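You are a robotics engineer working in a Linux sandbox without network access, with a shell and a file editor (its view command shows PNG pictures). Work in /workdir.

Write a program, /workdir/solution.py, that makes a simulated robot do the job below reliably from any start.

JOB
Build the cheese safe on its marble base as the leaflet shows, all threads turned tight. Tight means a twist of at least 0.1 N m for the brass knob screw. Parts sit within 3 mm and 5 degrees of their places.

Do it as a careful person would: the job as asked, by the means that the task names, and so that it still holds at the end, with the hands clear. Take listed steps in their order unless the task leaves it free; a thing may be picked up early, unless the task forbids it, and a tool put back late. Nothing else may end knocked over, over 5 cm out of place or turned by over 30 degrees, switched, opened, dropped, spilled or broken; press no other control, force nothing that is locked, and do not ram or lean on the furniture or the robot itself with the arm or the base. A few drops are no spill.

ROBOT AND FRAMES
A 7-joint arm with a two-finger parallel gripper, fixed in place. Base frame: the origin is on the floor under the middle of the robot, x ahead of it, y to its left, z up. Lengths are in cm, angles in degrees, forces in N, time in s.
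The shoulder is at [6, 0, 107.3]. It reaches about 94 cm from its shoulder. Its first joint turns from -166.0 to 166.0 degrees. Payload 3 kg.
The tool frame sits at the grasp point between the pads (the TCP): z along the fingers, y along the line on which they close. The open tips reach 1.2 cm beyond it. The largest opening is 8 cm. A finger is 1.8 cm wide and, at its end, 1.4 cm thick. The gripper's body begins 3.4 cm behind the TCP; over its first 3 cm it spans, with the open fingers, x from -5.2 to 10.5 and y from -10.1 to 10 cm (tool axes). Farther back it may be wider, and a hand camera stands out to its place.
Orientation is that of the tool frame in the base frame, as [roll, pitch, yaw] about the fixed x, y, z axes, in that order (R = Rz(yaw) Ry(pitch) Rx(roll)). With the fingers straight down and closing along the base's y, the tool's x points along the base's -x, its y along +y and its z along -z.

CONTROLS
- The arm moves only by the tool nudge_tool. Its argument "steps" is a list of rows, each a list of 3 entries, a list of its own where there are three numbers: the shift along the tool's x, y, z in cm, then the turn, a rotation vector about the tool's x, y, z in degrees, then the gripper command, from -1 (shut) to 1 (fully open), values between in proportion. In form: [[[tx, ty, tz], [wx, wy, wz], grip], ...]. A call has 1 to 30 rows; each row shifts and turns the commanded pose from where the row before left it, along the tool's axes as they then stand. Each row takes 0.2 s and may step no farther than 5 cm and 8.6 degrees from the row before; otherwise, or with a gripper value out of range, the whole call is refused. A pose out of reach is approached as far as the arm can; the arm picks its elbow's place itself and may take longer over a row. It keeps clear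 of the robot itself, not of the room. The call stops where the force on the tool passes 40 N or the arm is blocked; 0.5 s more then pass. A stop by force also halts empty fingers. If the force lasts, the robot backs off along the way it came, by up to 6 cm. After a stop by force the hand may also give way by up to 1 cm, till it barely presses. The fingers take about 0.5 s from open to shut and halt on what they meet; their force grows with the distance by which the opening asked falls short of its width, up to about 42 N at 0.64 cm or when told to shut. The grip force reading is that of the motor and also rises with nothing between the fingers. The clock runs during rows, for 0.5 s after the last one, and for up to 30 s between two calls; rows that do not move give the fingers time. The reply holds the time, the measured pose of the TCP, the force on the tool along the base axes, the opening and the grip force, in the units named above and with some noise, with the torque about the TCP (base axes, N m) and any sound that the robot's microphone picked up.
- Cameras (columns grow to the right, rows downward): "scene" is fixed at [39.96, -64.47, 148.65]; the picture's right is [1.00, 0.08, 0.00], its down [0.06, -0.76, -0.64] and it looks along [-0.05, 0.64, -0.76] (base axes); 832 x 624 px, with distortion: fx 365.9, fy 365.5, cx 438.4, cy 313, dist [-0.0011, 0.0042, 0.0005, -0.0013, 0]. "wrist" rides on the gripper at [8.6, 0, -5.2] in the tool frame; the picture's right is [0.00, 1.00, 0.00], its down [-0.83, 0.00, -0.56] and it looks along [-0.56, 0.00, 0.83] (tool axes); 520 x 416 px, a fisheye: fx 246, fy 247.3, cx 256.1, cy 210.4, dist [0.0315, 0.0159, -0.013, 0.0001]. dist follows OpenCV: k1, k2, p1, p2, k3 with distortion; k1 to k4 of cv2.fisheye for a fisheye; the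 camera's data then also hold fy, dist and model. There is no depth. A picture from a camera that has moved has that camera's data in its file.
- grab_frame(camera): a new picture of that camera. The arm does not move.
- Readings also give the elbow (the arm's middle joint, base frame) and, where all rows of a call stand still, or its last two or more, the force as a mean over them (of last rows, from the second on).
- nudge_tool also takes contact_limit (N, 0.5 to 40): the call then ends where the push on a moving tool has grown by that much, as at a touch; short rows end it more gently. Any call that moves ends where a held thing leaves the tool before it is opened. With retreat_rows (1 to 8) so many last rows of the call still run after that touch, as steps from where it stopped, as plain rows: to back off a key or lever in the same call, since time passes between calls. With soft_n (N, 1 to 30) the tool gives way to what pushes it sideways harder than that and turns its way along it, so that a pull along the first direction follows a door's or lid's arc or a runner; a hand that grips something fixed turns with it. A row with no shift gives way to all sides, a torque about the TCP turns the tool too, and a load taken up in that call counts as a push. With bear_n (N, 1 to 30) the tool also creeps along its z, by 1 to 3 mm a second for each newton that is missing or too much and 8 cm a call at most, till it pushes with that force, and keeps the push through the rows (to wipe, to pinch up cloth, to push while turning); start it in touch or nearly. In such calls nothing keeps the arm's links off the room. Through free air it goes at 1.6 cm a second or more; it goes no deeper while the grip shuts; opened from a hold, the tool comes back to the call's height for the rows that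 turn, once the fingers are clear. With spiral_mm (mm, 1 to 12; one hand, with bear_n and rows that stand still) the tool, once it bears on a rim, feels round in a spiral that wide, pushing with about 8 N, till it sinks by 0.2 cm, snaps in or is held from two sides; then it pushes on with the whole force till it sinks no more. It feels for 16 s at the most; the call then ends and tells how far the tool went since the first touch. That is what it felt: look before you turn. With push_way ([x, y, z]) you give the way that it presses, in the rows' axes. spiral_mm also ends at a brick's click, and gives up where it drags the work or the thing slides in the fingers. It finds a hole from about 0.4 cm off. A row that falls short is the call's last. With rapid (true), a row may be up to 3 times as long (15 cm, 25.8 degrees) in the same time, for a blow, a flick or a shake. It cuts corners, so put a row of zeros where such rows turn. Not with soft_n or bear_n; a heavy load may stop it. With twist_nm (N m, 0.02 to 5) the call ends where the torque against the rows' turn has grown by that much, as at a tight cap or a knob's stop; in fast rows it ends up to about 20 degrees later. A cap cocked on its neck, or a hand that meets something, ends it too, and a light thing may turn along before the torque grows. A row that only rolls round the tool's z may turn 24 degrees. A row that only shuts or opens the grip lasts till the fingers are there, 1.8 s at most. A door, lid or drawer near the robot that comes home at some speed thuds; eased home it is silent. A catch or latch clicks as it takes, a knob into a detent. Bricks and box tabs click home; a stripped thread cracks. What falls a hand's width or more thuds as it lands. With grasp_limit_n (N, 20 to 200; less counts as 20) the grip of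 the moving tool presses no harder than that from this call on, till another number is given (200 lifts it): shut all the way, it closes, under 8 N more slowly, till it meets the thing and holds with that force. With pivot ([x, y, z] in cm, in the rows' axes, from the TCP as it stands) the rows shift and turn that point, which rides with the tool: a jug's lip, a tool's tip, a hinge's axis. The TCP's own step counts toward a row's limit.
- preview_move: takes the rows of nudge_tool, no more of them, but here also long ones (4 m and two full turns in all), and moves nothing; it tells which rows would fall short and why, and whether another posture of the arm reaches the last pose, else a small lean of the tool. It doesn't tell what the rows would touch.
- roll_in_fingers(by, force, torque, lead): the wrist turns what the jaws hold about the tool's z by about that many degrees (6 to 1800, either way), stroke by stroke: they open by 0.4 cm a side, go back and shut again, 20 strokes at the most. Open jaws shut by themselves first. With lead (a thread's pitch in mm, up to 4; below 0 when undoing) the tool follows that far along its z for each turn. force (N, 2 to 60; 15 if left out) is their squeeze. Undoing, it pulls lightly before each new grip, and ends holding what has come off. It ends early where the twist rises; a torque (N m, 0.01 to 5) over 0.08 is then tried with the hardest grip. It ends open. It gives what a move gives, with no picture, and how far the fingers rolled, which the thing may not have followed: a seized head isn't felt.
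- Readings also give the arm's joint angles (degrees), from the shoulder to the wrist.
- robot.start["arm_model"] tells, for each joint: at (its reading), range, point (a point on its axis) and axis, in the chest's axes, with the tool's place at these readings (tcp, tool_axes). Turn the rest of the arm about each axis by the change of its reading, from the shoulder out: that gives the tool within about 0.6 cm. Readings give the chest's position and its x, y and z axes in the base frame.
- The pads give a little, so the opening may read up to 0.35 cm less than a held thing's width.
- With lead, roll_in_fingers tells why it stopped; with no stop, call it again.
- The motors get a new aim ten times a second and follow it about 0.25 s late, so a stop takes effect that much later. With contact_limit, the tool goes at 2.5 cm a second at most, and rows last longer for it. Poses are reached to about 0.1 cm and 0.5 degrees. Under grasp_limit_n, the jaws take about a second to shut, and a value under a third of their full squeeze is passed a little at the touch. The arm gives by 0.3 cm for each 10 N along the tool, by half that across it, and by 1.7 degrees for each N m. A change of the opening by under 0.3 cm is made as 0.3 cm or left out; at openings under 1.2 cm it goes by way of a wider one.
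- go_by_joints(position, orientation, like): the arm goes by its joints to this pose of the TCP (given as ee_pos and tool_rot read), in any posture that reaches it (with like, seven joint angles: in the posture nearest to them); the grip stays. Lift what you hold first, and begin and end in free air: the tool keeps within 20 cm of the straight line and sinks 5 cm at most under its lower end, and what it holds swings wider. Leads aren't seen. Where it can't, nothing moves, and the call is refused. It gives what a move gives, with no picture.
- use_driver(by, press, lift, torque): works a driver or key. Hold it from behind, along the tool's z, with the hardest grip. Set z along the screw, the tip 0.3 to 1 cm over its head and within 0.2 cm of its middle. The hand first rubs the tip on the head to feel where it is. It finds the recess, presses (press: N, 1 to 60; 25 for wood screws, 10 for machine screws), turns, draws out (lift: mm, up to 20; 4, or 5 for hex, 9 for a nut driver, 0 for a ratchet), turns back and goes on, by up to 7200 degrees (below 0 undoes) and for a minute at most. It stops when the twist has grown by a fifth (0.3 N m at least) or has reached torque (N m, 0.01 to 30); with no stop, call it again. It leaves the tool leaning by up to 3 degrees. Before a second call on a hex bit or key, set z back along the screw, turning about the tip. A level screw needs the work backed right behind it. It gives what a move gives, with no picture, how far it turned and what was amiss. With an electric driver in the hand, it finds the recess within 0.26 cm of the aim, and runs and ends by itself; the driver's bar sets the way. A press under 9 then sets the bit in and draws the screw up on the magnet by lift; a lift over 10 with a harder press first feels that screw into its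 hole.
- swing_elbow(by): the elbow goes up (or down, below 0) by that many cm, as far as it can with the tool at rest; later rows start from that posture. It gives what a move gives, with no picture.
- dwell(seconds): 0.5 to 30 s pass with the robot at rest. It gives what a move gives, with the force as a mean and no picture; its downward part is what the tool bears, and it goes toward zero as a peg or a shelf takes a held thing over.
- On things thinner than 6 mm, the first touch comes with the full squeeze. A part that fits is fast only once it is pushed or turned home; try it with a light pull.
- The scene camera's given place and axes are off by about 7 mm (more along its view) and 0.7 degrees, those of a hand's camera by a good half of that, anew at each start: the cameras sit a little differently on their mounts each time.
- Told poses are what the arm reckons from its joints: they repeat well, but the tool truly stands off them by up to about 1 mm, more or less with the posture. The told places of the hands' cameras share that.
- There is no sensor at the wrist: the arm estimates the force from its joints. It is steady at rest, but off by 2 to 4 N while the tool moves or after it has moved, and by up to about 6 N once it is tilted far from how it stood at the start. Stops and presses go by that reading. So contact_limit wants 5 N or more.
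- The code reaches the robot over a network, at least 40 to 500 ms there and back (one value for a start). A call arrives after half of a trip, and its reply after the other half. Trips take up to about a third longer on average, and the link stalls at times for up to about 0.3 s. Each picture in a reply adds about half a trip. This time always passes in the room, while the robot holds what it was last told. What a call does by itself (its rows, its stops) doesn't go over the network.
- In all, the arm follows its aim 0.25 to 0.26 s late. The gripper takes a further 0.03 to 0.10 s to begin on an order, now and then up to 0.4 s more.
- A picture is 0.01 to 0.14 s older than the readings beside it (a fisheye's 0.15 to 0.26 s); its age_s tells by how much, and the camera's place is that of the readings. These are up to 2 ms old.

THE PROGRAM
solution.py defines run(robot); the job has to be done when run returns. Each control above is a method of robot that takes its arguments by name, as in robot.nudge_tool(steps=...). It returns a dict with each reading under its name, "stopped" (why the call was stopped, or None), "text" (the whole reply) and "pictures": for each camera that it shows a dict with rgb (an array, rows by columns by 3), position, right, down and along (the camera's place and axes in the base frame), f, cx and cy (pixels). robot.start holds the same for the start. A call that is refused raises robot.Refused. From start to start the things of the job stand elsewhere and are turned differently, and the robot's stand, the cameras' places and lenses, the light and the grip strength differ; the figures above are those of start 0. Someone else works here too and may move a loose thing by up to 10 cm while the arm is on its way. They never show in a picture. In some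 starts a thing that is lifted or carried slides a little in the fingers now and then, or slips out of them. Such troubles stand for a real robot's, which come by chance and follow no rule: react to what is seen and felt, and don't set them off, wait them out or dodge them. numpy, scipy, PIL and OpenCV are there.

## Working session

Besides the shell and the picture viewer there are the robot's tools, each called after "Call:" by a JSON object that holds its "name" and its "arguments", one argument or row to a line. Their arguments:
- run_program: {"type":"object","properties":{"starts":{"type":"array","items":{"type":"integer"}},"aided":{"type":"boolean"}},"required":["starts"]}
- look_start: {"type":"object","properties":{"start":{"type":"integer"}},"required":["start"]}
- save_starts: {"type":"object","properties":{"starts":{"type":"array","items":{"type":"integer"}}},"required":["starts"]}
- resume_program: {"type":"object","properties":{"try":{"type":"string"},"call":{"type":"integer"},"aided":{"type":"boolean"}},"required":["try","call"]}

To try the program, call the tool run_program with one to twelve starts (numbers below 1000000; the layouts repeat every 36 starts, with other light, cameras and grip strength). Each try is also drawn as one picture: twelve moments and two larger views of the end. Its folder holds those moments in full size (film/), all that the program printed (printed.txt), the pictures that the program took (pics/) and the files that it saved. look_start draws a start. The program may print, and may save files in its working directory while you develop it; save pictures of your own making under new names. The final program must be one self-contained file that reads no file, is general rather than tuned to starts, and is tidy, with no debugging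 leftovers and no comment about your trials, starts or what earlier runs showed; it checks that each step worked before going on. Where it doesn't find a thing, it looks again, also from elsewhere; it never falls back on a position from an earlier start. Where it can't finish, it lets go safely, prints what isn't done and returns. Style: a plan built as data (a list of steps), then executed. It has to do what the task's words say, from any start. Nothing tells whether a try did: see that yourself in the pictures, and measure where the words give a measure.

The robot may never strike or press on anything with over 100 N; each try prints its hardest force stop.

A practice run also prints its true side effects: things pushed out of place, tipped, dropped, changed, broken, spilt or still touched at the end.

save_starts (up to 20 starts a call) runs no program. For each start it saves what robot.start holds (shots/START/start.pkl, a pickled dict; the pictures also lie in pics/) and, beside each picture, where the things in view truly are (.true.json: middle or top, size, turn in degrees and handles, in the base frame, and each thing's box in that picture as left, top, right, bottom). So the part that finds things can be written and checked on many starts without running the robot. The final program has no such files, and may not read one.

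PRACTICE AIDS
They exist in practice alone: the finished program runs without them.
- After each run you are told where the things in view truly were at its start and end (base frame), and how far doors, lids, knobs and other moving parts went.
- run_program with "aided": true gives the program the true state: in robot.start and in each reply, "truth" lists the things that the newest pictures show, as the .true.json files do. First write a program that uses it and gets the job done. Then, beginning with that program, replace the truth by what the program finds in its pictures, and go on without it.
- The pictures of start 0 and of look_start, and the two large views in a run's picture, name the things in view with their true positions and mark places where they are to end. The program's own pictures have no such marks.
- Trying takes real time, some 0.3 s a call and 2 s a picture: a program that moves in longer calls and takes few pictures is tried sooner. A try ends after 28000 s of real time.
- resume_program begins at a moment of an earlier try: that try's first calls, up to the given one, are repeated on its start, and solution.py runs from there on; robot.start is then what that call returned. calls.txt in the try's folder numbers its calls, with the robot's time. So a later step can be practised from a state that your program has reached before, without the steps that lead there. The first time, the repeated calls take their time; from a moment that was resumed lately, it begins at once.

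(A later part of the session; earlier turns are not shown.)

```bash
cd /workdir && cat src/g_bench.py
```

```text
# ------------------------------------------------------------------------------------- bench

CRUISE = 24.7           # the empty hand's height over the table, clear of all but the leaflet
HEADROOM, SIDEROOM = 3.0, 2.5
SURVEY = ([(48, a, 108, -8) for a in (55, 75, 95)] + [(68, a, 106, -15) for a in range(85, -16, -20)]
          + [(48, a, 108, -8) for a in (-25, -5, 15, 35)])      # distance, azimuth, height, tilt
CONTENTS = {"stand": [("post", (x, y, SEAT)) for x, y in PITS],
            "rack": [("panel", (x, y, SEAT)) for x, y in SLOTS],
            "block": [("screw", (0, -3, 3.2)), ("driver", (0, 3, 0.5))]}
LOOSE_HOLDERS = ("stand", "rack")       # what they hold may lean
LEANT_IN_PIT = grid(rx=(13, 0.5), ry=(13, 0.5))


class Thing:
    """Something on the table. One that is carried by another, or by the arm, is placed in that frame."""

    def __init__(self, kind, place=None, carrier=None):
        self.kind, self.shape, self.place, self.carrier = kind, SHAPES[kind], place, carrier
        self.lost = False       # its place is unknown
        self.fallen = False     # it may lie anyhow and on anything
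        self.hemmed_in = False  # the hand could not get at it
        self.doubted = False    # it may have been shoved by a thing that was moved
        self.misses = 0         # how often in a row the fingers have missed it
        self.colours = None     # how common each colour is on it
        self.home = None        # its seat in the holder that it was taken from
        self.slid = np.zeros(3)     # how far the hand has slid it

    @property
    def pose(self):
        return self.carrier.pose @ self.place if self.carrier else self.place

    @pose.setter
    def pose(self, pose):
        self.place = self.carrier.pose.inverse() @ pose if self.carrier else pose

    @property
    def ground(self):
        """What stands on the table for it: its holder, or itself."""
        return self.carrier if isinstance(self.carrier, Thing) else self

    def hand_to(self, carrier):
        pose, self.carrier = self.pose, carrier
        self.pose = pose

    def gaps_to(self, other):
        """How far the points of another thing are from this one's footprint."""
        cloud = self.pose.inverse()(other.pose(other.shape.cloud))[:, :2]
        return np.linalg.norm(np.maximum(np.abs(cloud) - self.shape.cloud[:, :2].max(0), 0), axis=1)


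class Bench:
    """What is known of the table, and the ways to move over it and to look at it."""

    def __init__(self, arm):
        self.arm, self.things = arm, []
        self.table_z = self.table_tint = self.table = None
        self.memory = {}        # for a part, views of where it could fall

    def all(self, kind):
        return [thing for thing in self.things if thing.kind == kind]

    def one(self, kind):
        return self.all(kind)[0]

    def load(self, carrier):
        return [thing for thing in self.things if thing.carrier is carrier]

    def roofed(self, thing):
        return any(part.kind == "roof" for part in self.load(thing))

    def standing(self, *exempt):
        """The things whose places are known, but for what the hand holds."""
        return [thing for thing in self.things
                if thing not in exempt and thing.carrier is not self.arm and not thing.lost]

    def surroundings(self, *exempt):
        """All standing things as one shape."""
        shape = Shape()
        for thing in self.standing(*exempt):
            shape.include(thing.shape, thing.pose)
        return shape

    def items(self, *exempt):
        return [(thing.shape, thing.pose) for thing in self.standing(*exempt)]

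    def scene(self, *exempt):
        """The table and what stands on it, as (shape, pose)."""
        return [(TABLE, self.table)] + self.items(*exempt)

    def from_edge(self, point):
        """How far inside the table's outline a point lies."""
        return (TABLE_HALF - np.abs(self.table.inverse()(point)[:2])).min()

    def table_gap(self, points):
        return -TABLE.depths(self.table.inverse()(points)).max()

    def free_spots(self, part):
        """Places on the table with room around them, the handiest first."""
        spots = spots_in_reach(50, self.table_z)
        rooms = cKDTree(self.surroundings(part).cloud[:, :2]).query(spots[:, :2])[0]
        merits = np.array([min(room, 12, 1.5 * self.from_edge(spot)) - 0.04 * norm(spot - part.pose.p)
                           - 0.5 * max(0.0, norm(spot - SHOULDER) - 80) for spot, room in zip(spots, rooms)])
        merits[rooms < np.abs(part.shape.cloud[:, :2]).max() * 1.42 + 1] = -99
        for _ in range(5):
            spot = spots[merits.argmax()]
            merits[np.linalg.norm(spots - spot, axis=1) < 7] -= 50
            yield spot

    # Moving

    def way_to(self, goal, low):
        """Stations that lead over everything to above the goal.

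        A held part is carried low, to keep a fall short. The empty hand cruises, or if low keeps the goal's height.
        """
        arm, shares = self.arm, np.linspace(0, 1, 40)[:, None]
        relief = Relief(self.items(), self.table_z).widened(SIDEROOM)
        start, end = arm.stations_to(goal)
        line = start + shares * (end - start)
        least = np.maximum(line[:, 2], self.table_z + CRUISE)
        if self.load(arm) or low:
            least = np.r_[np.full(len(line) - 1, low * end[2]), end[2]]
        body = np.vstack([hand_cloud(arm.width)] + [held.place(held.shape.cloud) for held in self.load(arm)])
        bodies = np.array([body @ pose_at(station).R.T for station in line])
        across = unit(np.cross(Z, end[:3] - start[:3]))

        def bent(first, second):
            way = line.copy()
            way[:, :3] += 3 * shares * (1 - shares) * ((1 - shares) * first + shares * second) * across
            needed = way[:, 2] + HEADROOM - relief.gap(bodies + way[:, None, :3])
            way[:, 2] = ndimage.grey_closing(np.maximum(needed, least), 5)
            return way

        def risk(way):
            falls = way[:, 2] + bodies[..., 2].min(1) - self.table_z
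            exposure = 1 + 0.25 * falls + 2 * (relief.at(way) > self.table_z + 0.5) + [
                0.7 * max(0.0, 8 + 0.6 * fall - self.from_edge(p)) + max(0.0, norm(p - SHOULDER) - 82)
                for p, fall in zip(way[:, :3], falls)]
            return np.linalg.norm(np.diff(way[:, :3], axis=0, prepend=[start[:3]]), axis=1) @ exposure

        bends = product(range(-24, 25, 12), repeat=2)
        way = min((bent(*bend) for bend in bends), key=risk) if self.load(arm) else bent(0, 0)
        tall = self.surroundings().cloud
        tall = tall[tall[:, 2] > self.table_z + 10]
        for station in way:
            station[2] += next((extra for extra in range(0, 12, 2) if clearance(
                within_reach(pose_at(station).raised(extra)), arm.width, tall) > 1.5), 12)
        stairs = np.repeat(way, 2, axis=0)
        stairs[1:-1, 2] = np.repeat(np.maximum(way[1:, 2], way[:-1, 2]), 2)
        return [start, *stairs]

    def fly(self, goal, low=False):
        """Goes over everything to above the goal, as near as the arm reaches at that height."""
        arm, loaded = self.arm, bool(self.load(self.arm))
        spare = min(1.2, max(0.3, min(spare_reach(arm.aim), spare_reach(goal))))
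        path = [within_reach(pose, spare) for pose in through(self.way_to(goal, low), 2 if loaded else 3.5)]
        arm.go(path)
        arm.raise_elbow()
        if arm.aim.gap(path[-1])[0] > 0.3 or arm.aim.gap(path[-1])[1] > 1:
            arm.move(path[-1])

    def look_from(self, tool, low=False):
        self.fly(tool, low)
        return self.arm.picture()

    # Measuring

    def outline_of(self, thing):
        """The shape of a thing with all that sits in it."""
        shape = Shape().include(thing.shape, Pose())
        for part in self.load(thing):
            shape.include(part.shape, part.place)
        if thing.kind in LOOSE_HOLDERS:
            shape.rows = thing.shape.rows
        if self.roofed(thing):
            shape.rows = shape.rows[shape.rows[:, 2] > ROOF_SEAT + 1]
            shape.walls = [(z[z > KNOB_SEAT], radius[z > KNOB_SEAT], slope[z > KNOB_SEAT], *rest)
                           for z, radius, slope, *rest in shape.walls]
        return shape

    def blockers(self, thing, tool, near):
        """What may hide a thing near a point from the camera."""
        return [(other.shape, tool @ other.place if other.carrier is self.arm else other.pose)
                for other in self.things if thing not in (other, other.carrier) and not other.lost
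                and (other.carrier is self.arm or norm(other.pose.p - near) < 35)]

    def fit(self, thing, views, spread, pose=None, **options):
        """Fits a thing, with all that sits in it, to the pictures."""
        shape, pose = self.outline_of(thing), pose or thing.pose
        for view in views:
            view.blockers = self.blockers(thing, view.tool, pose.p)
        fit = fit_pose(views, shape, pose, spread, **options)
        dbg_fit(thing.kind, views, shape, pose, fit)
        return fit

    def confirm(self, thing, view, doubt=0.3):
        """Whether a thing that stands on the table is about where it was; its place is refined if so."""
        if thing.fallen:
            view.blockers = self.blockers(thing, view.tool, thing.pose.p)
            fit = fit_fallen([view], thing.kind, thing.pose, doubt=0.15)
            return fit.quality > 0.3 or fit.count < 20 or thing.kind == "screw"     # too small to tell
        spin, least = 0 if thing.kind in SPINLESS else 3 * doubt, 0.72 if thing.kind in LOOSE_HOLDERS else 0.58
        fit = self.fit(thing, [view], (doubt, doubt, 0.04, 0, 0, spin), moves=SLID_ON_TABLE,
                       enough=least + (0.16 if doubt > 0.25 else 0.02))
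        if fit.quality < least or fit.count < 20:
            return False
        thing.pose = Pose.upright([*fit.pose.p[:2], self.table_z], fit.pose.yaw)
        return True

    def fit_lean(self, post, views):
        """Measures how a post leans in its pit."""
        fit = self.fit(post, views, (0.08, 0.08, 0.03, 0.7, 0.7, 1), frame=post.pose.raised(0.7), moves=LEANT_IN_PIT,
                       enough=0.8)
        if fit.quality > 0.6:
            post.pose = fit.pose

    def mend_grooves(self, post, views):
        """Corrects which way an upright post's grooves are thought to face; tells whether that was needed."""
        for view in views:
            view.blockers = self.blockers(post, view.tool, post.pose.p)
        if post.pose.lean > 90:
            post.pose = turned_about_middle(post.shape, post.pose, UPSIDE_DOWN)
        yaw = turn_by_grooves(views, post.pose)
        dbg("grooves", yaw)
        post.pose = post.pose @ Pose(R=turn(yaw * Z))
        return yaw != 0

    # Finding

    def survey(self, turned=0.0):
        """Pictures of the whole table, from high up."""
        arm, views = self.arm, []
        for distance, angle, height, tilt in SURVEY:
            angle += turned
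            tool = Pose(around(distance, angle, height), pointing(angle, tilt))
            if self.table_z is None:
                start, end = arm.stations_to(tool)
                arm.go(through([start, np.r_[start[:2], end[2], start[3:]], end], 3.5))
            else:
                self.fly(tool)
            views.append(arm.picture())
        return views

    def chart(self, views, centre=None, half=None):
        low, high = ((-20, -65), (105, 105)) if centre is None else (centre[:2] - half, centre[:2] + half)
        for view in views:
            view.camera = view.tool @ self.arm.mount
            view.blockers = [(held.shape, view.tool @ held.place) for held in self.load(self.arm)]
        return Chart(views, self.table_tint, self.table_z, low, high)

    def find_table(self, chart):
        """Fits the table's outline to the views from over it, in which its sides are hidden."""
        def fit(pose):
            views = [view for view in chart.views if (np.abs(pose.inverse()(view.camera.p)[:2]) < TABLE_HALF).all()]
            return fit_pose(views, TABLE, pose, (1, 1, 0, 0, 0, 1), reaches=(9, 7, 5, 4, 3, 2, 1.5))

        best = max(map(fit, chart.table_poses()), key=Fit.support)
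        dbg("table", best.quality, best.pose.p, best.pose.yaw)
        if best.quality < 0.5:
            raise Trouble("the table's edges were not found")
        self.table = best.pose

    def find(self, thing, chart, yaws=None, rough=False):
        """Looks for a thing in the chart and checks the likeliest places by their edges."""
        period, least, looks = LOOKS[thing.kind]
        if self.roofed(thing):
            looks = [(material, ROOF_SEAT + height, *rest) for material, height, *rest in LOOKS["roof"][2]]
        distances = np.linalg.norm(chart.places - SHOULDER[:2], axis=-1)
        allowed = (distances > 28) & (distances < 108)
        if self.table:
            allowed &= chart.within(self.table(TABLE.cloud))
        for other in self.standing(thing) if thing.lost else ():
            if other.carrier is None:
                allowed &= ~chart.within(other.pose(other.shape.cloud))
        spread = (0.5, 0.5, 1.5 * rough, 3 * (thing.kind == "leaflet"), 0, 3 * (thing.kind not in SPINLESS))
        reaches = (10, 8, 6, 4, 3, 2) if rough or thing.kind == "leaflet" else (4, 3, 2, 1.5)
        found = []
        for score, pose in chart.candidates(looks, yaws or range(0, period or 1, 6), allowed, 3):
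            if score > least and not (found and found[0][0] > score + 1):
                views = sorted(chart.views, key=lambda v: norm(v.camera.p - pose.p) - 99 * v.shows(pose.p[None])[0])
                fit = self.fit(thing, views[:1 if rough else 4], spread, pose, reaches=reaches,
                               moves=SLID_ON_TABLE, enough=0.74)
                if fit.quality > 0.55:
                    found.append((score + fit.quality, fit.pose))
        if found:
            thing.pose, thing.lost = max(found, key=by_first)[1], False
        dbg("find", thing.kind, [(round(float(f[0]), 2), f[1].p) for f in found])
        return bool(found)

    def discover(self, kind, chart, **options):
        """Adds a thing, with what it holds, if the chart shows it."""
        thing = Thing(kind, Pose())
        group = [thing] + [Thing(part, Pose(at), thing) for part, at in CONTENTS.get(kind, [])]
        thing.lost = True
        self.things += group
        if not self.find(thing, chart, range(-150, 30, 4) if kind == "leaflet" else None, **options):
            del self.things[-len(group):]
        return not thing.lost

    def find_again(self, thing):
        """Looks for a thing that is no longer where it was: nearby first, then everywhere."""
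        dbg("find again", thing.kind)
        if thing.fallen:
            return self.trace(thing)
        was, facing = thing.pose, azimuth(thing.pose.p)
        yaws = None if thing.kind in SPINLESS else list(was.yaw + np.arange(-45, 46, 5))
        views = [self.look_from(Pose(was.p + 32 * Z + 9 * toward(facing + side), pointing(facing + yaw, -8)))
                 for side, yaw in ((120, 0), (0, -20), (-120, 0))]
        if not (self.find(thing, self.chart(views, was.p, 28), yaws) or
                self.find(thing, self.chart(self.survey()), yaws)):
            raise Trouble(f"the {thing.kind} was not found again")
        for other in self.standing():
            other.doubted |= other.carrier is None and thing.gaps_to(other).min() < norm(thing.pose.p - was.p) + 1

    # Tracing a fallen part

    def learn_colours(self, part, views):
        """Notes a part's colours, to know it again. Of beech, only the lit faces differ from the table."""
        scene, bins = self.scene(part) + [(FALLEN_SHAPES[part.kind], part.pose)], []
        for view in views:
            indices = render(view, scene, -0.08)[1]
            bins.append(colour_bins(view, indices == 0, part.kind)[indices == len(scene) - 1])
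        bins = np.sort(np.concatenate(bins))
        if part.kind == "screw":        # it is so small that it blurs into what it lies on
            bins = np.concatenate([faded(bins, share) for share in (1, 1, 0.8, 0.6)])
        part.colours = palette(bins[int(0.7 * len(bins)):] if part.kind in BEECH else bins, 1.5)

    def guesses(self, part, views, low, high, count, hunch=None):
        """How a part may lie in a box, as (colour score, edge fit) for the three likeliest spots and for a hunch."""
        shape, scene, found = FALLEN_SHAPES[part.kind], self.scene(part), []
        clues = Clues(views, scene, part)
        for score, ways in sorted(map(clues.settle, clues.spots(low, high, count)), key=lambda entry: -entry[0]):
            middle = ways[-1][0](shape.middle)
            if len(found) < 4 and all(norm(middle - fit.pose(shape.middle)) > 1.0 for _, fit in found):
                near = sorted(views, key=lambda view: norm(view.camera.p - middle))[:5]
                for view in near:
                    view.blockers = scene[1:]
                ways += [(hunch, False)] if hunch and not found else []
                fits = [clues.fit_lookalikes(near, *way) for way in ways]
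                found.append((score, max(fits, key=clues.merit)))
                dbg("guess", part.kind, (score, found[-1][1].quality), found[-1][1].count, found[-1][1].pose(shape.middle), found[-1][1].pose.lean, tuple(fit.quality for fit in fits), tuple(round(fit.pose.lean) for fit in fits))
        dbg_guess(self, part, views, low, high, count, hunch)
        return found

    def views_round(self, point, low=False):
        facing = azimuth(point)
        return [self.look_from(Pose(point - 3 * toward(facing + yaw), pointing(facing + yaw)), low)
                for yaw in ((-65, 45, 155) if low else (195, 120, 45, -30, -105))]

    def examine(self, part, far_views=()):
        """Looks closely at a fallen part from all round, from over its full length; tells whether it is there."""
        shape = FALLEN_SHAPES[part.kind]
        middle, size = part.pose(shape.middle), np.ptp(shape.cloud, axis=0).max()
        over = np.r_[middle[:2], part.pose(shape.cloud)[:, 2].min() + min(size, 13) + 4]
        views = self.views_round(over, low=True) + [view for view in far_views if not view.earlier]
        found = self.guesses(part, views, middle - size / 3 - 1, middle + size / 3 + 1, 2, part.pose)
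        dbg_truth(part.kind)
        chance = chance_for(part.kind) + 0.07
        merits = [(score + fit.quality - 0.8 if part.kind == "screw" else fit.support(chance), fit)
                  for score, fit in found]
        merit, fit = max(merits, key=by_first, default=(0, None))
        if merit <= 0:
            return False
        part.pose = fit.pose
        if part.kind == "post" and abs(part.pose.R[2, 2]) > 0.96:
            self.mend_grooves(part, views)
        for post in self.load(self.one("stand")):
            if norm(post.pose.p - middle) < 14:
                self.fit_lean(post, views[:3])
        return True

    def memorise(self, part, points):
        """Takes pictures round some points, against which a tiny part will stand out if it falls there."""
        self.arm.grip(OPEN)
        self.memory[part] = [view for point in points for view in self.views_round(point)]
        for view in self.memory[part]:
            view.image[render(view, [(part.shape, part.pose)], 0.4)[1] == 0] = np.nan

    def look_again(self, earlier):
        view = self.look_from(earlier.tool)
        view.earlier = earlier
        return view

    def trace(self, part):
        """Finds a part however it lies: near where it was last known to be, or else anywhere on the table."""
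        self.arm.grip(OPEN)
        fell = np.r_[part.pose.p[:2], self.table_z + 0.3]
        part.carrier, part.place, part.lost, part.fallen = None, Pose(fell), True, True
        views = [self.look_again(view) for view in self.memory.get(part, [])] or self.views_round(fell)
        corners = self.table(TABLE.cloud)[:, :2]
        dbg("TRACE", part.kind, fell); dbg_truth(part.kind)

        def merit(score, fit):
            return score + (0 if part in self.memory else fit.quality - 0.005 * norm(fit.pose.p - fell))

        for wide in (False, True):
            low, high = (corners.min(0), corners.max(0)) if wide else (fell[:2] - 22, fell[:2] + 22)
            views += self.survey() if wide and part not in self.memory else []
            found = self.guesses(part, views, [*low, fell[2]], [*high, fell[2] + 19], 9)
            for score, fit in sorted(found, key=lambda entry: -merit(*entry)):
                if norm(fit.pose.p - SHOULDER) < 100 and (score > 0.2 or part not in self.memory):
                    part.place, part.lost = fit.pose, False
                    if self.examine(part, sorted(views, key=lambda view: norm(view.camera.p - fit.pose.p))[:3]):
                        return
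                    part.place, part.lost = Pose(fell), True
        raise Trouble(f"the {part.kind} was not found again")

    # Calibrating

    def calibrate(self):
        """Finds the camera's true mount and the hand's lean from views of the base, and the table's height by touch."""
        arm, base = self.arm, self.one("base")
        facing, start, views = azimuth(base.pose.p), base.pose, []
        for yaw, tilt, ahead in ((0, 20, -12), (-80, 0, 0), (0, -25, 6), (90, 0, 0), (170, 0, 0)):
            views.append(self.look_from(Pose(start.p + ahead * toward(facing + yaw), pointing(facing + yaw, tilt))))

        def placed(x, view):
            return start.varied([*x[6:9], 0, 0, x[9]]), skewed(view.tool, x[10:]) @ arm.told_mount.varied(x)

        def solve(x, doubt):
            sightings = [(view, base.shape, lambda x, view=view: placed(x, view)) for view in views]
            fit = fit_edges(sightings, [0.5] * 3 + [0.7] * 3 + [1, 1, doubt, 2, 0.2, 0.2], (4, 3, 2, 1.5, 1.5), x)
            dbg("calibration", fit.x, fit.quality, start.p)
            return fit, placed(fit.x, views[0])[0]

        marks = np.array([(x, y, SLAB) for x, y in CORNERS] + [ROD_TOP * Z])
        wide = grid(x=(2.4, 0.3), y=(2.4, 0.3), z=(2, 0.5), rz=(2, 2))
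        seen = [view.project(self.fit(base, [view], (1, 1, 1, 1, 1, 2), moves=wide).pose(marks)) for view in views]

        def misses(x):
            return np.concatenate([x] + [(view.project(placed(x, view)[0](marks), placed(x, view)[1]) - uv).ravel()
                                         for view, uv in zip(views, seen)])

        fit, pose = solve(least_squares(misses, np.zeros(12), loss="soft_l1").x, 1.5)
        if fit.quality < 0.75:
            return False
        arm.grip(0)
        on_rod = Pose(pose.p + (ROD_TOP + TIP) * Z, pointing(facing + 170))
        arm.creep(on_rod.raised(1.5))
        missed = arm.feel(on_rod.raised(-1.0), pace=0.1)
        touched = arm.pose.p[2] - ROD_TOP - TIP
        arm.move(arm.aim.raised(3))
        arm.grip(OPEN)
        if missed:
            return False
        start = pose.raised(touched - pose.p[2])
        fit, base.pose = solve(np.r_[fit.x[:6], np.zeros(4), fit.x[10:]], 0.03)
        self.table_z, arm.mount, arm.skew = base.pose.p[2], arm.told_mount.varied(fit.x), fit.x[10:]
        arm.aim = skewed(arm.aim, arm.skew)
        return True
```

```bash
cd /workdir && cat src/e_tracing.py; cat src/i_job.py
```

```text
# ------------------------------------------------------------------------------ fallen parts

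BINS, BIN_OFFSET, BIN_SIZE = (32, 56, 80), (22, 24, 44), np.float32([0.12, 0.025, 0.035])
SLID_ON_TABLE = grid(x=(1.5, 0.15), y=(1.5, 0.15), rz=(4.5, 1.5))
UPRIGHT, UPSIDE_DOWN, ON_SIDE = np.eye(3), turn(180 * unit(X + Y)), turn(90 * X)
# How a part may lie on something level. Any other way counts as leaning.
LANDINGS = {"sleeve": [UPRIGHT, ON_SIDE], "shelf": [UPRIGHT], "post": [UPRIGHT, ON_SIDE], "panel": [ON_SIDE],
            "roof": [UPRIGHT], "knob": [UPRIGHT, UPSIDE_DOWN, ON_SIDE], "screw": [UPSIDE_DOWN, turn(77 * X)],
            "driver": [ON_SIDE]}
HANGINGS = {"screw": [(UPRIGHT, SHANK - 0.1)]}      # how a part may hang in a slot, and how deep
# The turns about its middle after which a part fills about the same space.
LOOKALIKES = {"post": [turn(a * Z) for a in range(45, 360, 45)], "driver": [turn(90 * Z)], "panel": [turn(90 * Y)],
              "roof": [turn(45 * Z)], "screw": [UPSIDE_DOWN]}


def colour_bins(view, on_table, kind):
    """Each pixel's colour relative to the table's around it, which evens out the light, as suits a kind of part."""
    scale = 70 if kind in ("shelf", "roof") else 20
    colours = tints(cv2.GaussianBlur(view.image, (0, 0), 0.7))
    small, weights = colours[::4, ::4], np.float32(on_table[::4, ::4, None])
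    trust = weights
    for _ in range(3):
        sums = np.dstack([small * trust, trust])
        sums = cv2.GaussianBlur(sums, (0, 0), scale / 4) + 0.02 * sums.mean((0, 1))
        table = sums[..., :3] / (sums[..., 3:] + 1e-9)
        trust = weights / (1 + (((small - table) / BIN_SIZE) ** 2).sum(-1, keepdims=True) ** 2)
    colours -= cv2.resize(np.float32(table), colours.shape[1::-1])
    if kind != "screw":     # brass keeps its hue in the dark, else only blue does
        colours[(colours[..., 0] < -1) & (colours[..., 2] < 0.5)] = (-1.5, 0, 0)
    return np.ravel_multi_index(np.moveaxis((colours / BIN_SIZE + BIN_OFFSET).astype(int), -1, 0), BINS, mode="clip")


def faded(bins, share):
    """The colours that lie a share of the way from the table's to the given ones."""
    offsets = np.transpose(np.unravel_index(bins, BINS)) - BIN_OFFSET
    return np.ravel_multi_index(np.round(BIN_OFFSET + share * offsets).astype(int).T, BINS)


def chance_for(kind):
    """The share of a part's edges that may agree by chance. Those of a panel count only where they are green."""
    return 0.3 if kind == "panel" else 0.45


def palette(bins, spread):
    """How common each colour is among the given ones, with some spread in brightness."""
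    counts = np.bincount(bins, minlength=np.prod(BINS)).reshape(BINS) / max(len(bins), 1)
    return ndimage.gaussian_filter(counts.astype(np.float32), (spread, 0.8, 0.8)).ravel()


def render(view, items, margin):
    """For each pixel, the distance to the nearest of the (shape, pose) items and its index; -1 for none."""
    height, width = view.image.shape[:2]
    uv = np.stack(np.meshgrid(np.arange(0.5, width, 2), np.arange(0.5, height, 2)), -1).reshape(-1, 2)
    rays, eye, far = view.rays(uv), view.camera.p, 200.0
    distances, indices = np.where(view.frames(uv), far, 0), np.full(len(uv), -1)
    for index, (shape, pose) in enumerate(items + [(view.hand, view.tool)]):
        back, offset = pose.inverse(), pose(shape.middle) - eye
        beyond = norm(offset) ** 2 - (norm(np.ptp(shape.cloud, axis=0)) / 2 + margin) ** 2
        near = np.flatnonzero((rays @ offset > np.sqrt(max(beyond, 0))) | (beyond < 0))
        hit = far * shape.entries(back(eye), back(eye + far * rays[near]), margin)
        nearer = hit < distances[near]
        distances[near[nearer]], indices[near[nearer]] = hit[nearer], index
    return [np.kron(a.reshape(height // 2, -1), np.ones((2, 2), a.dtype))
            for a in (distances.astype(np.float32), indices.astype(np.int8))]


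def novelty(view, distances):
    """From 0 to 1, how much each pixel differs from the earlier view, but for changes of light and tiny shifts."""
    height, width = distances.shape
    uv = np.stack(np.meshgrid(np.arange(width), np.arange(height)), -1).reshape(-1, 2)
    points = view.camera.p + view.rays(uv) * np.maximum(distances, 10).reshape(-1, 1)
    then = view.earlier.sample(view.earlier.project(points).reshape(height, width, 2))
    change = np.nan_to_num(np.log((view.image + 25) / (then + 25)))
    light = np.exp((cv2.medianBlur(np.uint8(np.clip(128 + 200 * change, 0, 255)), 25) - 128.0) / 200)
    now, square = (view.image + 25) / light, np.ones((3, 3))
    change = np.nan_to_num(np.log(now / np.clip(now, cv2.erode(then + 25, square), cv2.dilate(then + 25, square))))
    grey = change.mean(-1, keepdims=True)
    size = (grey[..., 0] ** 2 + 4 * ((change - grey) ** 2).sum(-1)) ** 2
    return size / (size + 0.2 ** 4)


class Clues:
    """Where pictures show a part's colours in place of what is known to be there, and something new.

    The scene's first item is the table.
    """

    def __init__(self, views, scene, part):
        self.views, self.kind, self.shape = views, part.kind, FALLEN_SHAPES[part.kind]
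        self.scene, self.relief, self.floor = scene, Relief(scene, 0), Relief(scene[:1], 0)
        self.distances, indices = map(np.array, zip(*(render(view, scene, 0.2) for view in views)))
        self.distances[indices < 0] = 0
        bins = np.array([colour_bins(view, index == 0, part.kind) for view, index in zip(views, indices)])
        signs = np.zeros(bins.shape, np.float32)
        for index in np.unique(indices):
            where = indices == index
            signs[where] = ((part.colours / (part.colours + palette(bins[where], 0.7) + 2e-4)) ** 2)[bins[where]]
        signs = [(sign + novelty(view, distances)) / 2 if view.earlier else sign
                 for view, distances, sign in zip(views, self.distances, signs)]
        self.signs = [(sign + cv2.morphologyEx(sign, cv2.MORPH_CLOSE, np.ones((7, 7)))) / 2 for sign in signs]
        self.size = np.ptp(self.shape.cloud, axis=0)
        points = (np.random.default_rng(0).random((20000, 3)) - 0.5) * (self.size + 2) + self.shape.middle
        depths, gap = self.shape.depths(points), min(0.9, 0.4 * self.size.max())
        self.inside, self.outside = points[depths > 0], points[(depths < -gap / 2) & (depths > -gap)]

    def at(self, points):
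        """From 0 to 1, how much the pictures speak for the part being at each point."""
        total, count = 0, min(1.0, 0.2 * len(self.views))
        for view, distances, signs in zip(self.views, self.distances, self.signs):
            u, v = np.clip(view.project(points) + 0.5, 0, np.array(signs.shape[::-1]) - 1).astype(int).T
            shown = np.linalg.norm(points - view.camera.p, axis=-1) < distances[v, u].T + 0.6
            total, count = total + shown * signs[v, u].T, count + shown
        return total / count

    def cover(self, pose):
        """How well the part would cover the clues, as far as it is not sunk into something."""
        within, without = (self.at(points[points[:, 2] > self.relief.at(points)])
                           for points in (pose(self.inside[:150]), pose(self.outside[:300])))
        return within.mean() - without.mean() if len(within) and len(without) else 0.0

    def spots(self, low, high, count):
        """The likeliest places for the part in a box, among those that are near to something it could rest on."""
        size = self.size
        ticks = [np.arange(a, b, np.clip(size.min() / 2, 0.5, 0.9)) for a, b in zip(low, high)]
        level = np.stack(np.meshgrid(*ticks[:2], [0.0], indexing="ij"), -1)[:, :, 0]
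        score = ndimage.uniform_filter(np.stack([np.float32(self.at(level + z * Z)) for z in ticks[2]], -1), 2)
        best = np.argsort(-score, axis=None)[:20000]
        spots = np.transpose([t[i] for t, i in zip(ticks, np.unravel_index(best, score.shape))])
        spots = spots[spots[:, 2] - self.relief.widened(2).at(spots) < size.max() + 0.3]
        for _ in range(count):
            if len(spots):
                yield spots[0]
                spots = spots[np.linalg.norm((spots - spots[0])[:, :2], axis=1) > 3]

    def settle(self, spot):
        """Breeds resting poses around a spot toward those that cover the clues best.

        Gives the best score, and (pose, whether it is level) for each of the part's landings, for leaning,
        and for being wedged in among things that may have given way.
        """
        shape, size, rng, relief = self.shape, self.size, np.random.default_rng(0), self.relief.widened(-0.25)
        landings = [(R, 0) for R in LANDINGS[self.kind]] + HANGINGS.get(self.kind, []) + [(None, 0), (None, 12)]
        score, found = 0.0, []
        for landing, sunk in landings:
            level = landing is not None
            inside, outside = (points[points[:, 2] > (sunk if level and sunk else -np.inf)][:number]
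                               for points, number in ((self.inside, 50), (self.outside, 40)))
            centre = inside.mean(0)
            R = turn(rng.uniform(0, 360, (200, 1)) * Z) @ landing if level else Rotation.random(1000, rng).as_matrix()
            p = spot - np.einsum("nij,nj->ni", R, rng.choice(inside, len(R)) - centre)
            for scale in np.geomspace(1, 0.12, 14):
                turns = R.transpose(0, 2, 1)
                bodies = (shape.cloud - centre) @ turns + p[:, None]
                over = relief.gap(bodies)
                p[:, 2] -= np.clip(0 if not level else np.inf, over, np.minimum(over + sunk, self.floor.gap(bodies)))
                within, without = (self.at((points - centre) @ turns + p[:, None]) for points in (inside, outside))
                scores = within.mean(1) - 0.7 * without.mean(1)
                best = np.argsort(-scores)[:12 if level else 40]
                pose = Pose(p[best[0]], R[best[0]]) @ Pose(-centre)
                jolts = rng.normal(size=(8 * len(best), 6)) * scale * (1, 1, 1, not level, not level, 1)
                jolts[:len(best)] = 0
                p = np.tile(p[best], (8, 1)) + jolts[:, :3] * (0.15 + 0.04 * size.max())
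                R = turn(jolts[:, 3:] * 90 / (3 + size.max())) @ np.tile(R[best], (8, 1, 1))
            score, found = max(score, scores.max()), found + [(pose, level)]
        return score, found

    def misfit(self, pose):
        """How far the part would hover over what is known, and how much of it would be sunk into that."""
        points = pose(self.shape.cloud)
        if self.kind == "screw":        # its shank may be in a slot
            depths = (self.relief.widened(-0.25).at(points) - points[:, 2])[self.shape.cloud[:, 2] > SHANK]
        else:
            depths = np.max([shape.depths(at.inverse()(points)) for shape, at in self.scene], 0)
        return max(self.relief.widened(1).gap(points), 0) + 4 * np.clip(depths - 0.1, 0, 0.5).mean()

    def merit(self, fit):
        """How much speaks for a fit. So few of the screw's edges show that those of a slot could outnumber them."""
        if self.kind != "screw":
            return fit.support(chance_for(self.kind))
        level = min(abs(fit.pose.lean - lean) for lean in (0, 77, 180)) < 4
        return fit.quality + self.cover(fit.pose) + 0.15 * level

    def fit_lookalikes(self, views, pose, level):
        """Of the poses nearby that fill about the same space, the best fit. A misfit counts against its quality."""
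        shape, scale, fits = self.shape, min(1.0, self.size.max() / 5), []

        def refined(start, *options):
            fit = fit_fallen(views, self.kind, start, *options)
            fit.quality = fit.quality * min(1.0, fit.count / 45) - 0.3 * self.misfit(fit.pose)
            return fit

        for R in [np.eye(3)] + LOOKALIKES.get(self.kind, []):
            start = turned_about_middle(shape, pose, R)
            frame = Pose(start(shape.middle), None if level else start.R)
            if level:
                start = next(sweep(views, shape, start, frame, scale * SLID_ON_TABLE), start)
            else:
                start = climb(views, shape, start, frame, [0.5 * scale] * 3 + [5, 5, 10 * (self.kind not in SPINLESS)])
            fits.append(refined(start, level, 0.5))
        return refined(max(fits, key=self.merit).pose, False, 0.3)


def turned_about_middle(shape, pose, R):
    return pose @ Pose(shape.middle - R @ shape.middle, R)


def fit_fallen(views, kind, pose, level=False, doubt=1.0):
    """Refines the pose of a part that may lie anyhow, or that stays as level as it is."""
    shape = FALLEN_SHAPES[kind]
    tips, spin = min(8.0, 40 / np.ptp(shape.cloud, axis=0).max()), 0 if kind in SPINLESS else 6
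    frame = Pose(pose(shape.middle), None if level else pose.R)
    spread = doubt * np.array([0.4, 0.4, 0, 0, 0, 6] if level else [0.4, 0.4, 0.4, tips, tips, spin])
    fit = fit_pose(views, shape, pose, spread, frame, reaches=(7, 5, 4, 3, 2, 1.5, 1.5)[-3 - round(4 * doubt):])
    dbg_fit(kind, views, shape, pose, fit, "fallen")
    return fit


def turn_by_grooves(views, pose):
    """The quarter turn of an upright post after which its grooves lie where its top shows dark notches."""
    notches = pose([[POST_HIGH * Z + out * toward(yaw) + side * toward(yaw + 90)
                     for out in (0.68, 0.82, 0.95) for side in (-0.15, 0, 0.15)] for yaw in range(0, 360, 90)])
    brightness = sum((np.log(view.sample(view.project(notches)).sum(-1) + 10).mean(1) for view in views
                      if view.shows(pose([(POST_HIGH + 0.2) * Z]))[0]), np.zeros(4))
    return 90 * int((brightness + np.roll(brightness, -1)).argmin())


# --------------------------------------------------------------------------------------- job

# For the parts that go over the rod: the height of the foot at the end, and the farthest that it may drop.
ON_ROD = {"sleeve": (SLAB, 11), "shelf": (SLAB + SLEEVE_HIGH, 7), "roof": (ROOF_SEAT, 0), "knob": (KNOB_SEAT, 0.3)}
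TWIST = 0.35            # N m, for the knob screw


class Job:
    """The steps of the job. Each raises Trouble if it did not work, and can then be run again."""

    def __init__(self, robot):
        self.robot, self.arm = robot, Arm(robot)
        self.bench = Bench(self.arm)
        self.hands = Hands(self.bench)
        self.base = self.views = None

    def find_base(self):
        bench = self.bench
        self.views = bench.survey()
        bench.things, bench.table_z = [], table_height_of(self.views)
        bench.table_tint = table_tint_of(self.views, bench.table_z)
        if not bench.discover("base", bench.chart(self.views), rough=True):
            raise Trouble("the base was not found")
        self.base = bench.one("base")
        if not bench.calibrate():
            raise Trouble("the base could not be measured")
        for view in self.views:
            view.tool = skewed(view.tool, self.arm.skew)

    def find_parts(self):
        bench = self.bench
        chart = bench.chart(self.views or bench.survey(turned=-8))
        self.views = None
        bench.find_table(chart)
        missing = [kind for kind in LOOKS if not bench.all(kind) and not bench.discover(kind, chart)]
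        if set(missing) - {"leaflet"}:
            raise Trouble("not found: " + ", ".join(missing))

    def slide_on(self, kind):
        """Puts a part over the rod; first slides the base aside if the rod is in the arm's way to it."""
        hands, part, (height, drop) = self.hands, self.bench.one(kind), ON_ROD[kind]
        seats = Seat(self.base, Pose(height * Z), ROD_TOP - height, drop).turned(90 if kind == "roof" else 30)
        if kind != "knob" and not (part.carrier or part.lost or part.fallen):
            if kind == "roof":      # in the hand it hides most of the view
                self.views_round(self.base, 45)
            hands.make_way(self.base, lambda: 0.1 - hands.best_grasp(part, seats, -1)[0], 12, *BY_ROD)
        hands.transfer(part, seats)

    def make_room(self):
        """Brings the base within reach, and slides the knob away if the safe would leave no room to take it."""
        knob = self.bench.one("knob")
        self.hands.bring_base_near()

        def lack():
            return 4.8 - norm(np.maximum(np.abs(self.base.pose.inverse()(knob.pose.p)[:2]) - 9.2, 0))

        self.hands.make_way(knob, lack, 9, [grasp for _, grasp in grasps_of(knob, Pose())], HANDLING["knob"].width)

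    def next_of(self, kind):
        """Of the parts of a kind that are not in the safe, one that is astray but not hemmed in, or the nearest."""
        return min((part for part in self.bench.all(kind) if part.lost or part.carrier is not self.base),
                   key=lambda part: (part.hemmed_in, isinstance(part.carrier, Thing) and not part.lost,
                                     norm(part.pose.p - SHOULDER)))

    def views_round(self, thing, *yaws):
        self.arm.grip(OPEN)
        return [self.hands.see(thing, lambda: Pose(thing.pose.p, pointing(azimuth(thing.pose.p) + yaw)))
                for yaw in yaws or (-35, 55, 145)]

    def read_grooves(self):
        """Finds which way each post's grooves face."""
        bench, stand = self.bench, self.bench.one("stand")
        views = self.views_round(stand)
        for post in bench.load(stand):
            fits = [bench.fit(post, views, (0.15, 0.15, 0.03, 0.5, 0.5, 2), post.pose @ Pose.upright((0, 0, 0), yaw))
                    for yaw in range(0, 360, 90)]
            post.pose = max(fits, key=lambda fit: fit.quality).pose
            bench.mend_grooves(post, views)

    def set_post(self, corner):
        x, y = corner
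        place = Pose.upright((x, y, SOCKET_FLOOR), heading((-x, -y)) - 45)
        self.hands.transfer(self.next_of("post"), [Seat(self.base, place, SLAB - SOCKET_FLOOR)])

    def measure_leans(self):
        """Measures how the posts lean in their sockets, and returns the views."""
        bench, views = self.bench, self.views_round(self.base)
        for post in bench.all("post"):
            post.pose = bench.fit(post, views, (0.02, 0.02, 0.02, 0.5, 0.5, 1), moves=LEANT_IN_HOLE, enough=0.75).pose
        self.hands.troubled = False
        return views

    def check_posts(self):
        """Measures the posts, and sets one anew if its grooves do not face the other posts."""
        bench = self.bench
        for corner in CORNERS:
            if all(post.lost or post.carrier is not self.base or norm(post.place.p[:2] - corner) > 2
                   for post in bench.all("post")):
                self.set_post(corner)
        views = self.measure_leans()
        for post in bench.all("post"):
            if bench.mend_grooves(post, views):
                post.hand_to(None)
                post.fallen = True
                raise Trouble("a post is turned the wrong way")

    def bring_rack_near(self):
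        """Draws the rack nearer by its nearest panel if the hand could not get at the farthest."""
        rack, rule = self.bench.one("rack"), HANDLING["panel"]
        panels = sorted(self.bench.load(rack), key=lambda panel: norm(panel.pose.p - SHOULDER))
        if panels:
            tops = [(*panel.place.p[:2], RACK_HIGH + rule.height + 0.9) for panel in panels]
            grasps = [panels[0].place @ Pose(rule.height * Z, pointing(yaw)) for yaw in (0, 180)]
            most = int(9 - 2 * norm(rack.slid)) / 2     # it has to end within 5 cm of its place
            self.hands.make_way(rack, lambda: lack_of_reach(rack.pose(tops)), most, grasps, rule.width, panels[0])

    def set_panel(self, side):
        self.bring_rack_near()
        panel = self.next_of("panel")
        if self.hands.troubled and panel.carrier is self.bench.one("rack") and not panel.lost:
            self.measure_leans()
        tops = [min((post.place(POST_HIGH * Z) for post in self.bench.all("post")),
                    key=lambda top: norm(top[:2] - CORNERS[corner % 4])) for corner in (side, side + 1)]
        place = Pose.upright((*(tops[0] + tops[1])[:2] / 2, SLAB), heading(tops[1] - tops[0]))
        self.hands.transfer(panel, Seat(self.base, place, POST_TOP - SLAB, 3).turned(180))

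    def bring_block_near(self):
        """Draws the screwdriver's block nearer if the hand could not lift the screwdriver out."""
        block, driver = self.bench.one("block"), self.bench.one("driver")
        if driver.carrier is block:
            self.hands.make_way(block, lambda: lack_of_reach(driver.pose(DRIVER_OUT)), 9, *BY_BLOCK)

    def push_block_back(self):
        block = self.bench.one("block")
        if norm(block.slid) > 2.5:
            self.hands.slide(block, -block.slid, *BY_BLOCK)

    def set_screw(self):
        """Puts the screw into the knob, turns it down with the fingers and feels how high its head stands."""
        arm, hands, base, screw = self.arm, self.hands, self.base, self.bench.one("screw")
        self.bring_block_near()
        if screw not in self.bench.memory:
            self.bench.memorise(screw, [0.7 * screw.pose.p + 0.3 * base.pose.p, base.pose.p])
        hands.transfer(screw, Seat(base, Pose((KNOB_TOP - 0.9) * Z), 0.9, 0.4).turned(30))

        def tool():
            return Pose(base.pose((KNOB_TOP + 1.75) * Z), pointing(azimuth(base.pose.p) + 45))

        hands.see(base, tool)
        arm.grip(2.2)
        arm.creep(tool().raised(3))
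        self.bench.confirm(base, arm.picture(), 0.15)
        arm.move(tool().raised(3))
        arm.creep(tool())
        arm.grip(0)
        if arm.width < 0.25:
            screw.lost = True
            raise Trouble("the screw is not in the knob")
        for _ in range(3):
            arm.note(self.robot.roll_in_fingers(by=720, force=15, torque=0.06, lead=0.8))
            if arm.stopped:
                break
        arm.grip(2.2)
        arm.lift(4, 9)
        top = hands.touch(base.pose((KNOB_TOP + 0.4) * Z), tool().R) - KNOB_TOP
        dbg("screw top", top)
        screw.lost = top < 0.15
        if not 0.15 < top < 0.65:
            raise Trouble("the screw did not run in")
        screw.place = Pose((KNOB_TOP - 1.3) * Z)

    def take_driver(self):
        """Takes the screwdriver from its block, along its axis."""
        arm, bench, hands, driver = self.arm, self.bench, self.hands, self.bench.one("driver")
        if driver.home:
            hands.transfer(driver, hands.rests(driver))
        self.bring_block_near()
        arm.grip(OPEN)
        views = []
        for yaw in (0, 90):
            R = min((pointing(driver.pose.yaw + yaw + flip) for flip in (0, 180)),
                    key=lambda R: abs(wrist_roll(Pose(driver.pose.p, R)) - 45))
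            views.append(hands.see(driver, lambda: Pose(driver.pose.p - 2 * toward(hand_yaw(R)), R)))
        home = driver.home or Seat(driver.carrier, driver.place, BLOCK_HIGH - driver.place.p[2], 0.5)
        driver.pose = bench.fit(driver, views, (0.1, 0.1, 0.05, 0.7, 0.7, 0), frame=driver.pose.raised(2),
                                moves=LEANT_IN_HOLE).pose
        driver.home = home
        hands.pick(driver, home.turned(180))

    def tighten(self):
        arm, bench, hands, base, driver = self.arm, self.bench, self.hands, self.base, self.bench.one("driver")
        rule = HANDLING["driver"]
        self.take_driver()

        def tool(offset=np.zeros(3)):
            R = pointing(azimuth(base.pose.p) + 45)
            return Pose(base.pose(offset + (KNOB_TOP + 1.0) * Z) - R @ driver.place.p, R)

        def check_hold(view):
            hands.measure_hold(driver, view)
            if arm.width < rule.width - 0.3 or tilt_of(driver.place) > 3:
                raise Trouble("the screwdriver has shifted in the fingers")

        check_hold(hands.see(base, tool))
        for offset in OFFSETS[:6]:
            arm.creep(tool())
            view = arm.picture()
            check_hold(view)
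            bench.confirm(base, view, 0.15)
            arm.move(tool(offset))
            reply = self.robot.use_driver(by=720, press=10, lift=4, torque=TWIST)
            arm.note(reply)
            depth = driver.pose.p[2] - base.pose.p[2] - KNOB_TOP
            dbg("driven", reply.get("turned"), arm.stopped, depth)
            arm.move(arm.aim.raised(1.5))
            if "twist" in (reply["stopped"] or "") and depth < 0.7:
                return
        raise Trouble("the screw did not come tight")

    def return_driver(self):
        driver = self.bench.one("driver")
        self.hands.transfer(driver, self.hands.rests(driver))

    def withdraw(self):
        """Sets down what the hand still holds, and takes the hand up and away."""
        if self.hands.held:
            self.hands.put_away(self.hands.held)
        if self.bench.table:
            self.bench.fly(self.arm.aim)


PLAN = [("find the base", Job.find_base),
        ("find the parts", Job.find_parts),
        ("slide the sleeve over the rod", Job.slide_on, "sleeve"),
        ("slide the shelf over the rod", Job.slide_on, "shelf"),
        ("make room to work", Job.make_room),
        ("see how the posts are turned", Job.read_grooves),
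        *[(f"set post {i + 1}", Job.set_post, corner) for i, corner in enumerate(CORNERS)],
        ("check the posts", Job.check_posts),
        *[(f"slide in panel {side + 1}", Job.set_panel, side) for side in range(4)],
        ("put on the roof", Job.slide_on, "roof"),
        ("put on the knob", Job.slide_on, "knob"),
        ("run the screw into the knob", Job.set_screw),
        ("tighten the screw", Job.tighten),
        ("put the screwdriver back", Job.return_driver),
        ("push its block back", Job.push_block_back),
        ("take the hand away", Job.withdraw)]


def attempt(job, name, step, *arguments):
    """Runs a step until it has worked, twelve times at the most; tells whether it did."""
    dbg_step(job, name)
    for failures in range(12):
        try:
            if failures:
                job.hands.recover()
            job.hands.take_stock()
            step(job, *arguments)
            return True
        except Exception as trouble:        # whatever it is, the hand has to get clear and try again
            print(f"{name}: {trouble}")
            dbg_trouble(name, trouble)
    return False


def run(robot):
    job = Job(robot)
    for index, entry in enumerate(PLAN):
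        if not attempt(job, *entry):
            attempt(job, *PLAN[-1])
            print("Not done: " + "; ".join(name for name, *_ in PLAN[index:-1]) + ".")
            return
    print("The cheese safe is built.")
```

```bash
cd /workdir && bash dev/ev.sh 063_start41 170 | tail -40; echo ======; bash dev/ev.sh 063_start49 170 | tail -50; cat dev/t_guess.py; cat dev/ev.sh
```

```text
down post [0.  0.1 0. ] 0.0 -0.04
STEP check the posts call 189 cpu 50
grooves 0
grooves 0
grooves 0
grooves 0
STEP slide in panel 1 call 196 cpu 51
grasp panel yaw 180.0 tilt 0.0 (1.0, 0.0, 0.0) [0.  0.  9.8] to base 0.0
width panel 0.53
down panel [0. 0. 0.] 1.5 0.0
STEP slide in panel 2 call 218 cpu 53
grasp panel yaw 180.0 tilt 0.0 (0.98, 0.0, 0.0) [0.  0.  9.8] to base 0.0
width panel 0.49
TROUBLE slide in panel 2 it slipped out of the fingers
SNAP slide in panel 2#13 call 230
TRACE panel [62.75 34.14 74.34]
guess panel (0.27, 0.36) 432 [62.84 34.24 79.85] 3.44 (0.1, 0.17, 0.36
TROUBLE slide in panel 2 the panel was not found again
SNAP slide in panel 2#14 call 329
TRACE panel [62.75 34.14 74.34]
guess panel (0.25, 0.36) 431 [62.9  34.25 79.86] 3.21 (0.1, 0.15, 0.36
TROUBLE slide in panel 2 the panel was not found again
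SNAP slide in panel 2#15 call 434
TRACE panel [62.75 34.14 74.34]
guess panel (0.25, 0.16) 592 [65.87 37.22 85.06] 89.89 (0.16, 0.11, 0.08
TROUBLE slide in panel 2 the panel was not found again
SNAP slide in panel 2#16 call 543
TRACE panel [62.75 34.14 74.34]
guess panel (0.27, 0.32) 430 [62.86 34.26 79.76] 3.13 (0.11, 0.1, 0.32
TROUBLE slide in panel 2 the panel was not found again
SNAP slide in panel 2#17 call 649
TRACE panel [62.75 34.14 74.34]
guess panel (0.26, 0.31) 430 [62.88 34.25 79.77] 3.19 (0.13, 0.1, 0.31
TROUBLE slide in panel 2 the panel was not found again
SNAP slide in panel 2#18 call 747
TRACE panel [62.75 34.14 74.34]
guess panel (0.26, 0.33) 431 [62.89 34.27 79.8 ] 3.17 (0.07, 0.13, 0.33
TROUBLE slide in panel 2 the panel was not found again
SNAP slide in panel 2#19 call 847
END cpu 767
======
TRUTH panel [([63.6, 32.1, 82.1], 156.0, 101)]
guess panel (0.29, 0.3) 556 [63.69 32.02 82.04] 100.42 (0.12, 0.29, 0.3, 0.3
TRUTH panel [([63.6, 32.1, 82.1], 156.0, 101)]
guess panel (0.31, 0.36) 588 [63.52 32.01 82.33] 101.13 (0.11, 0.35, 0.36, 0.03
TRUTH panel [([63.6, 32.1, 82.1], 156.0, 101)]
guess panel (0.25, 0.3) 548 [63.7  31.99 81.99] 79.03 (0.11, 0.26, 0.3, 0.22
TRUTH panel [([63.6, 32.1, 82.1], 156.0, 101)]
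guess panel (0.29, 0.33) 561 [63.64 32.06 81.99] 78.77 (0.15, 0.33, 0.33
TRUTH panel [([63.6, 32.1, 82.1], 156.0, 101)]
guess panel (0.32, 0.3) 561 [63.7  32.01 82.05] 100.22 (0.15, 0.3, 0.3, 0.3
TRUTH panel [([63.6, 32.1, 82.1], 156.0, 101)]
guess panel (0.27, 0.35) 544 [63.76 31.96 82.05] 101.1 (0.12, 0.35, 0.34, 0.34
TRUTH panel [([63.6, 32.1, 82.1], 156.0, 101)]
TROUBLE slide in panel 1 the panel was not found again
SNAP slide in panel 1#16 call 666
TRACE panel [63.23 32.93 74.31]
TRUTH panel [([63.6, 32.1, 82.1], 156.0, 101)]
guess panel (0.28, 0.38) 565 [63.67 32.05 82.04] 78.93 (0.12, 0.38, 0.38
TRUTH panel [([63.6, 32.1, 82.1], 156.0, 101)]
guess panel (0.33, 0.3) 556 [63.66 32.04 82.02] 101.0 (0.13, 0.3, 0.3, 0.29
TRUTH panel [([63.6, 32.1, 82.1], 156.0, 101)]
guess panel (0.29, 0.3) 556 [63.66 32.04 82.04] 79.08 (0.14, 0.3, 0.3, 0.3
TRUTH panel [([63.6, 32.1, 82.1], 156.0, 101)]
guess panel (0.26, 0.15) 481 [64.66 33.79 82.91] 98.21 (0.13, 0.15, 0.12, 0.13
TRUTH panel [([63.6, 32.1, 82.1], 156.0, 101)]
guess panel (0.29, 0.38) 565 [63.67 32.05 82.04] 78.91 (0.15, 0.37, 0.38
TRUTH panel [([63.6, 32.1, 82.1], 156.0, 101)]
guess panel (0.26, 0.33) 558 [63.66 32.03 82.  ] 79.8 (0.07, 0.32, 0.33, 0.15
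TRUTH panel [([63.6, 32.1, 82.1], 156.0, 101)]
TROUBLE slide in panel 1 the panel was not found again
SNAP slide in panel 1#17 call 752
TRACE panel [63.23 32.93 74.31]
TRUTH panel [([63.6, 32.1, 82.1], 156.0, 101)]
guess panel (0.27, 0.37) 561 [63.63 32.09 82.  ] 101.1 (0.09, 0.36, 0.37
TRUTH panel [([63.6, 32.1, 82.1], 156.0, 101)]
guess panel (0.3, 0.29) 552 [63.65 32.06 82.02] 101.17 (0.14, 0.29, 0.29, 0.29
TRUTH panel [([63.6, 32.1, 82.1], 156.0, 101)]
guess panel (0.29, 0.33) 545 [63.59 32.11 81.99] 78.76 (0.08, 0.32, 0.33, 0.09
TRUTH panel [([63.6, 32.1, 82.1], 156.0, 101)]
guess panel (0.26, 0.31) 561 [63.63 32.1  82.02] 101.13 (0.08, 0.31, 0.31, 0.17
TRUTH panel [([63.6, 32.1, 82.1], 156.0, 101)]
guess panel (0.29, 0.37) 561 [63.63 32.09 82.  ] 101.1 (0.11, 0.37, 0.25
TRUTH panel [([63.6, 32.1, 82.1], 156.0, 101)]
guess panel (0.29, 0.32) 548 [63.75 31.93 82.03] 101.16 (0.14, 0.32, 0.31, 0.15
TRUTH panel [([63.6, 32.1, 82.1], 156.0, 101)]
guess panel (0.18, 0.11) 396 [68.88 39.14 83.38] 106.15 (0.15, 0.16, 0.1, 0.11
TRUTH panel [([63.6, 32.1, 82.1], 156.0, 101)]
TROUBLE slide in panel 1 the panel was not found again
SNAP slide in panel 1#18 call 846
END cpu 585
"""t_guess.py RUN i[,i..] : replays recorded guesses()"""
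exec(open('/workdir/dev/drops.py').read())
import time
def dbg(*a): print('     ',*[round(float(x),2) if isinstance(x,(float,np.floating)) else tuple(round(float(y),2) for y in x) if isinstance(x,tuple) else x for x in a])
ims=[]
for i in map(int,sys.argv[2].split(',')):
    R,b,part,V,st=guess_world(sys.argv[1],i); t0=time.time(); sh=FALLEN_SHAPES[part.kind]
    print(i,[(t['centre'],t['tilt']) for t in V[0].truth if NAMES.get(t['name'])==part.kind])
    G=b.guesses(part,V,*st['box'],st['hunch'] and Pose(*st['hunch'])); print('  t%.0f'%(time.time()-t0))
    f=max(G,key=lambda e:e[0]+e[1].quality)[1]
    ims+=[label(overlay(v,[(sh,f.pose)],300),i) for v in V[:5]]
save('t',ims,5)
#!/bin/bash
# events of a run
grep -v '^  \. \|^   view\|^   fit\|^elbow\|^TRUTH .* \[\]$' runs/$1/trace.txt | awk '/^guess/{n++; if(n>1) next; sub(/\) \(.*/,""); } !/^guess/{n=0} {print}' | cut -c1-${2:-110}
```

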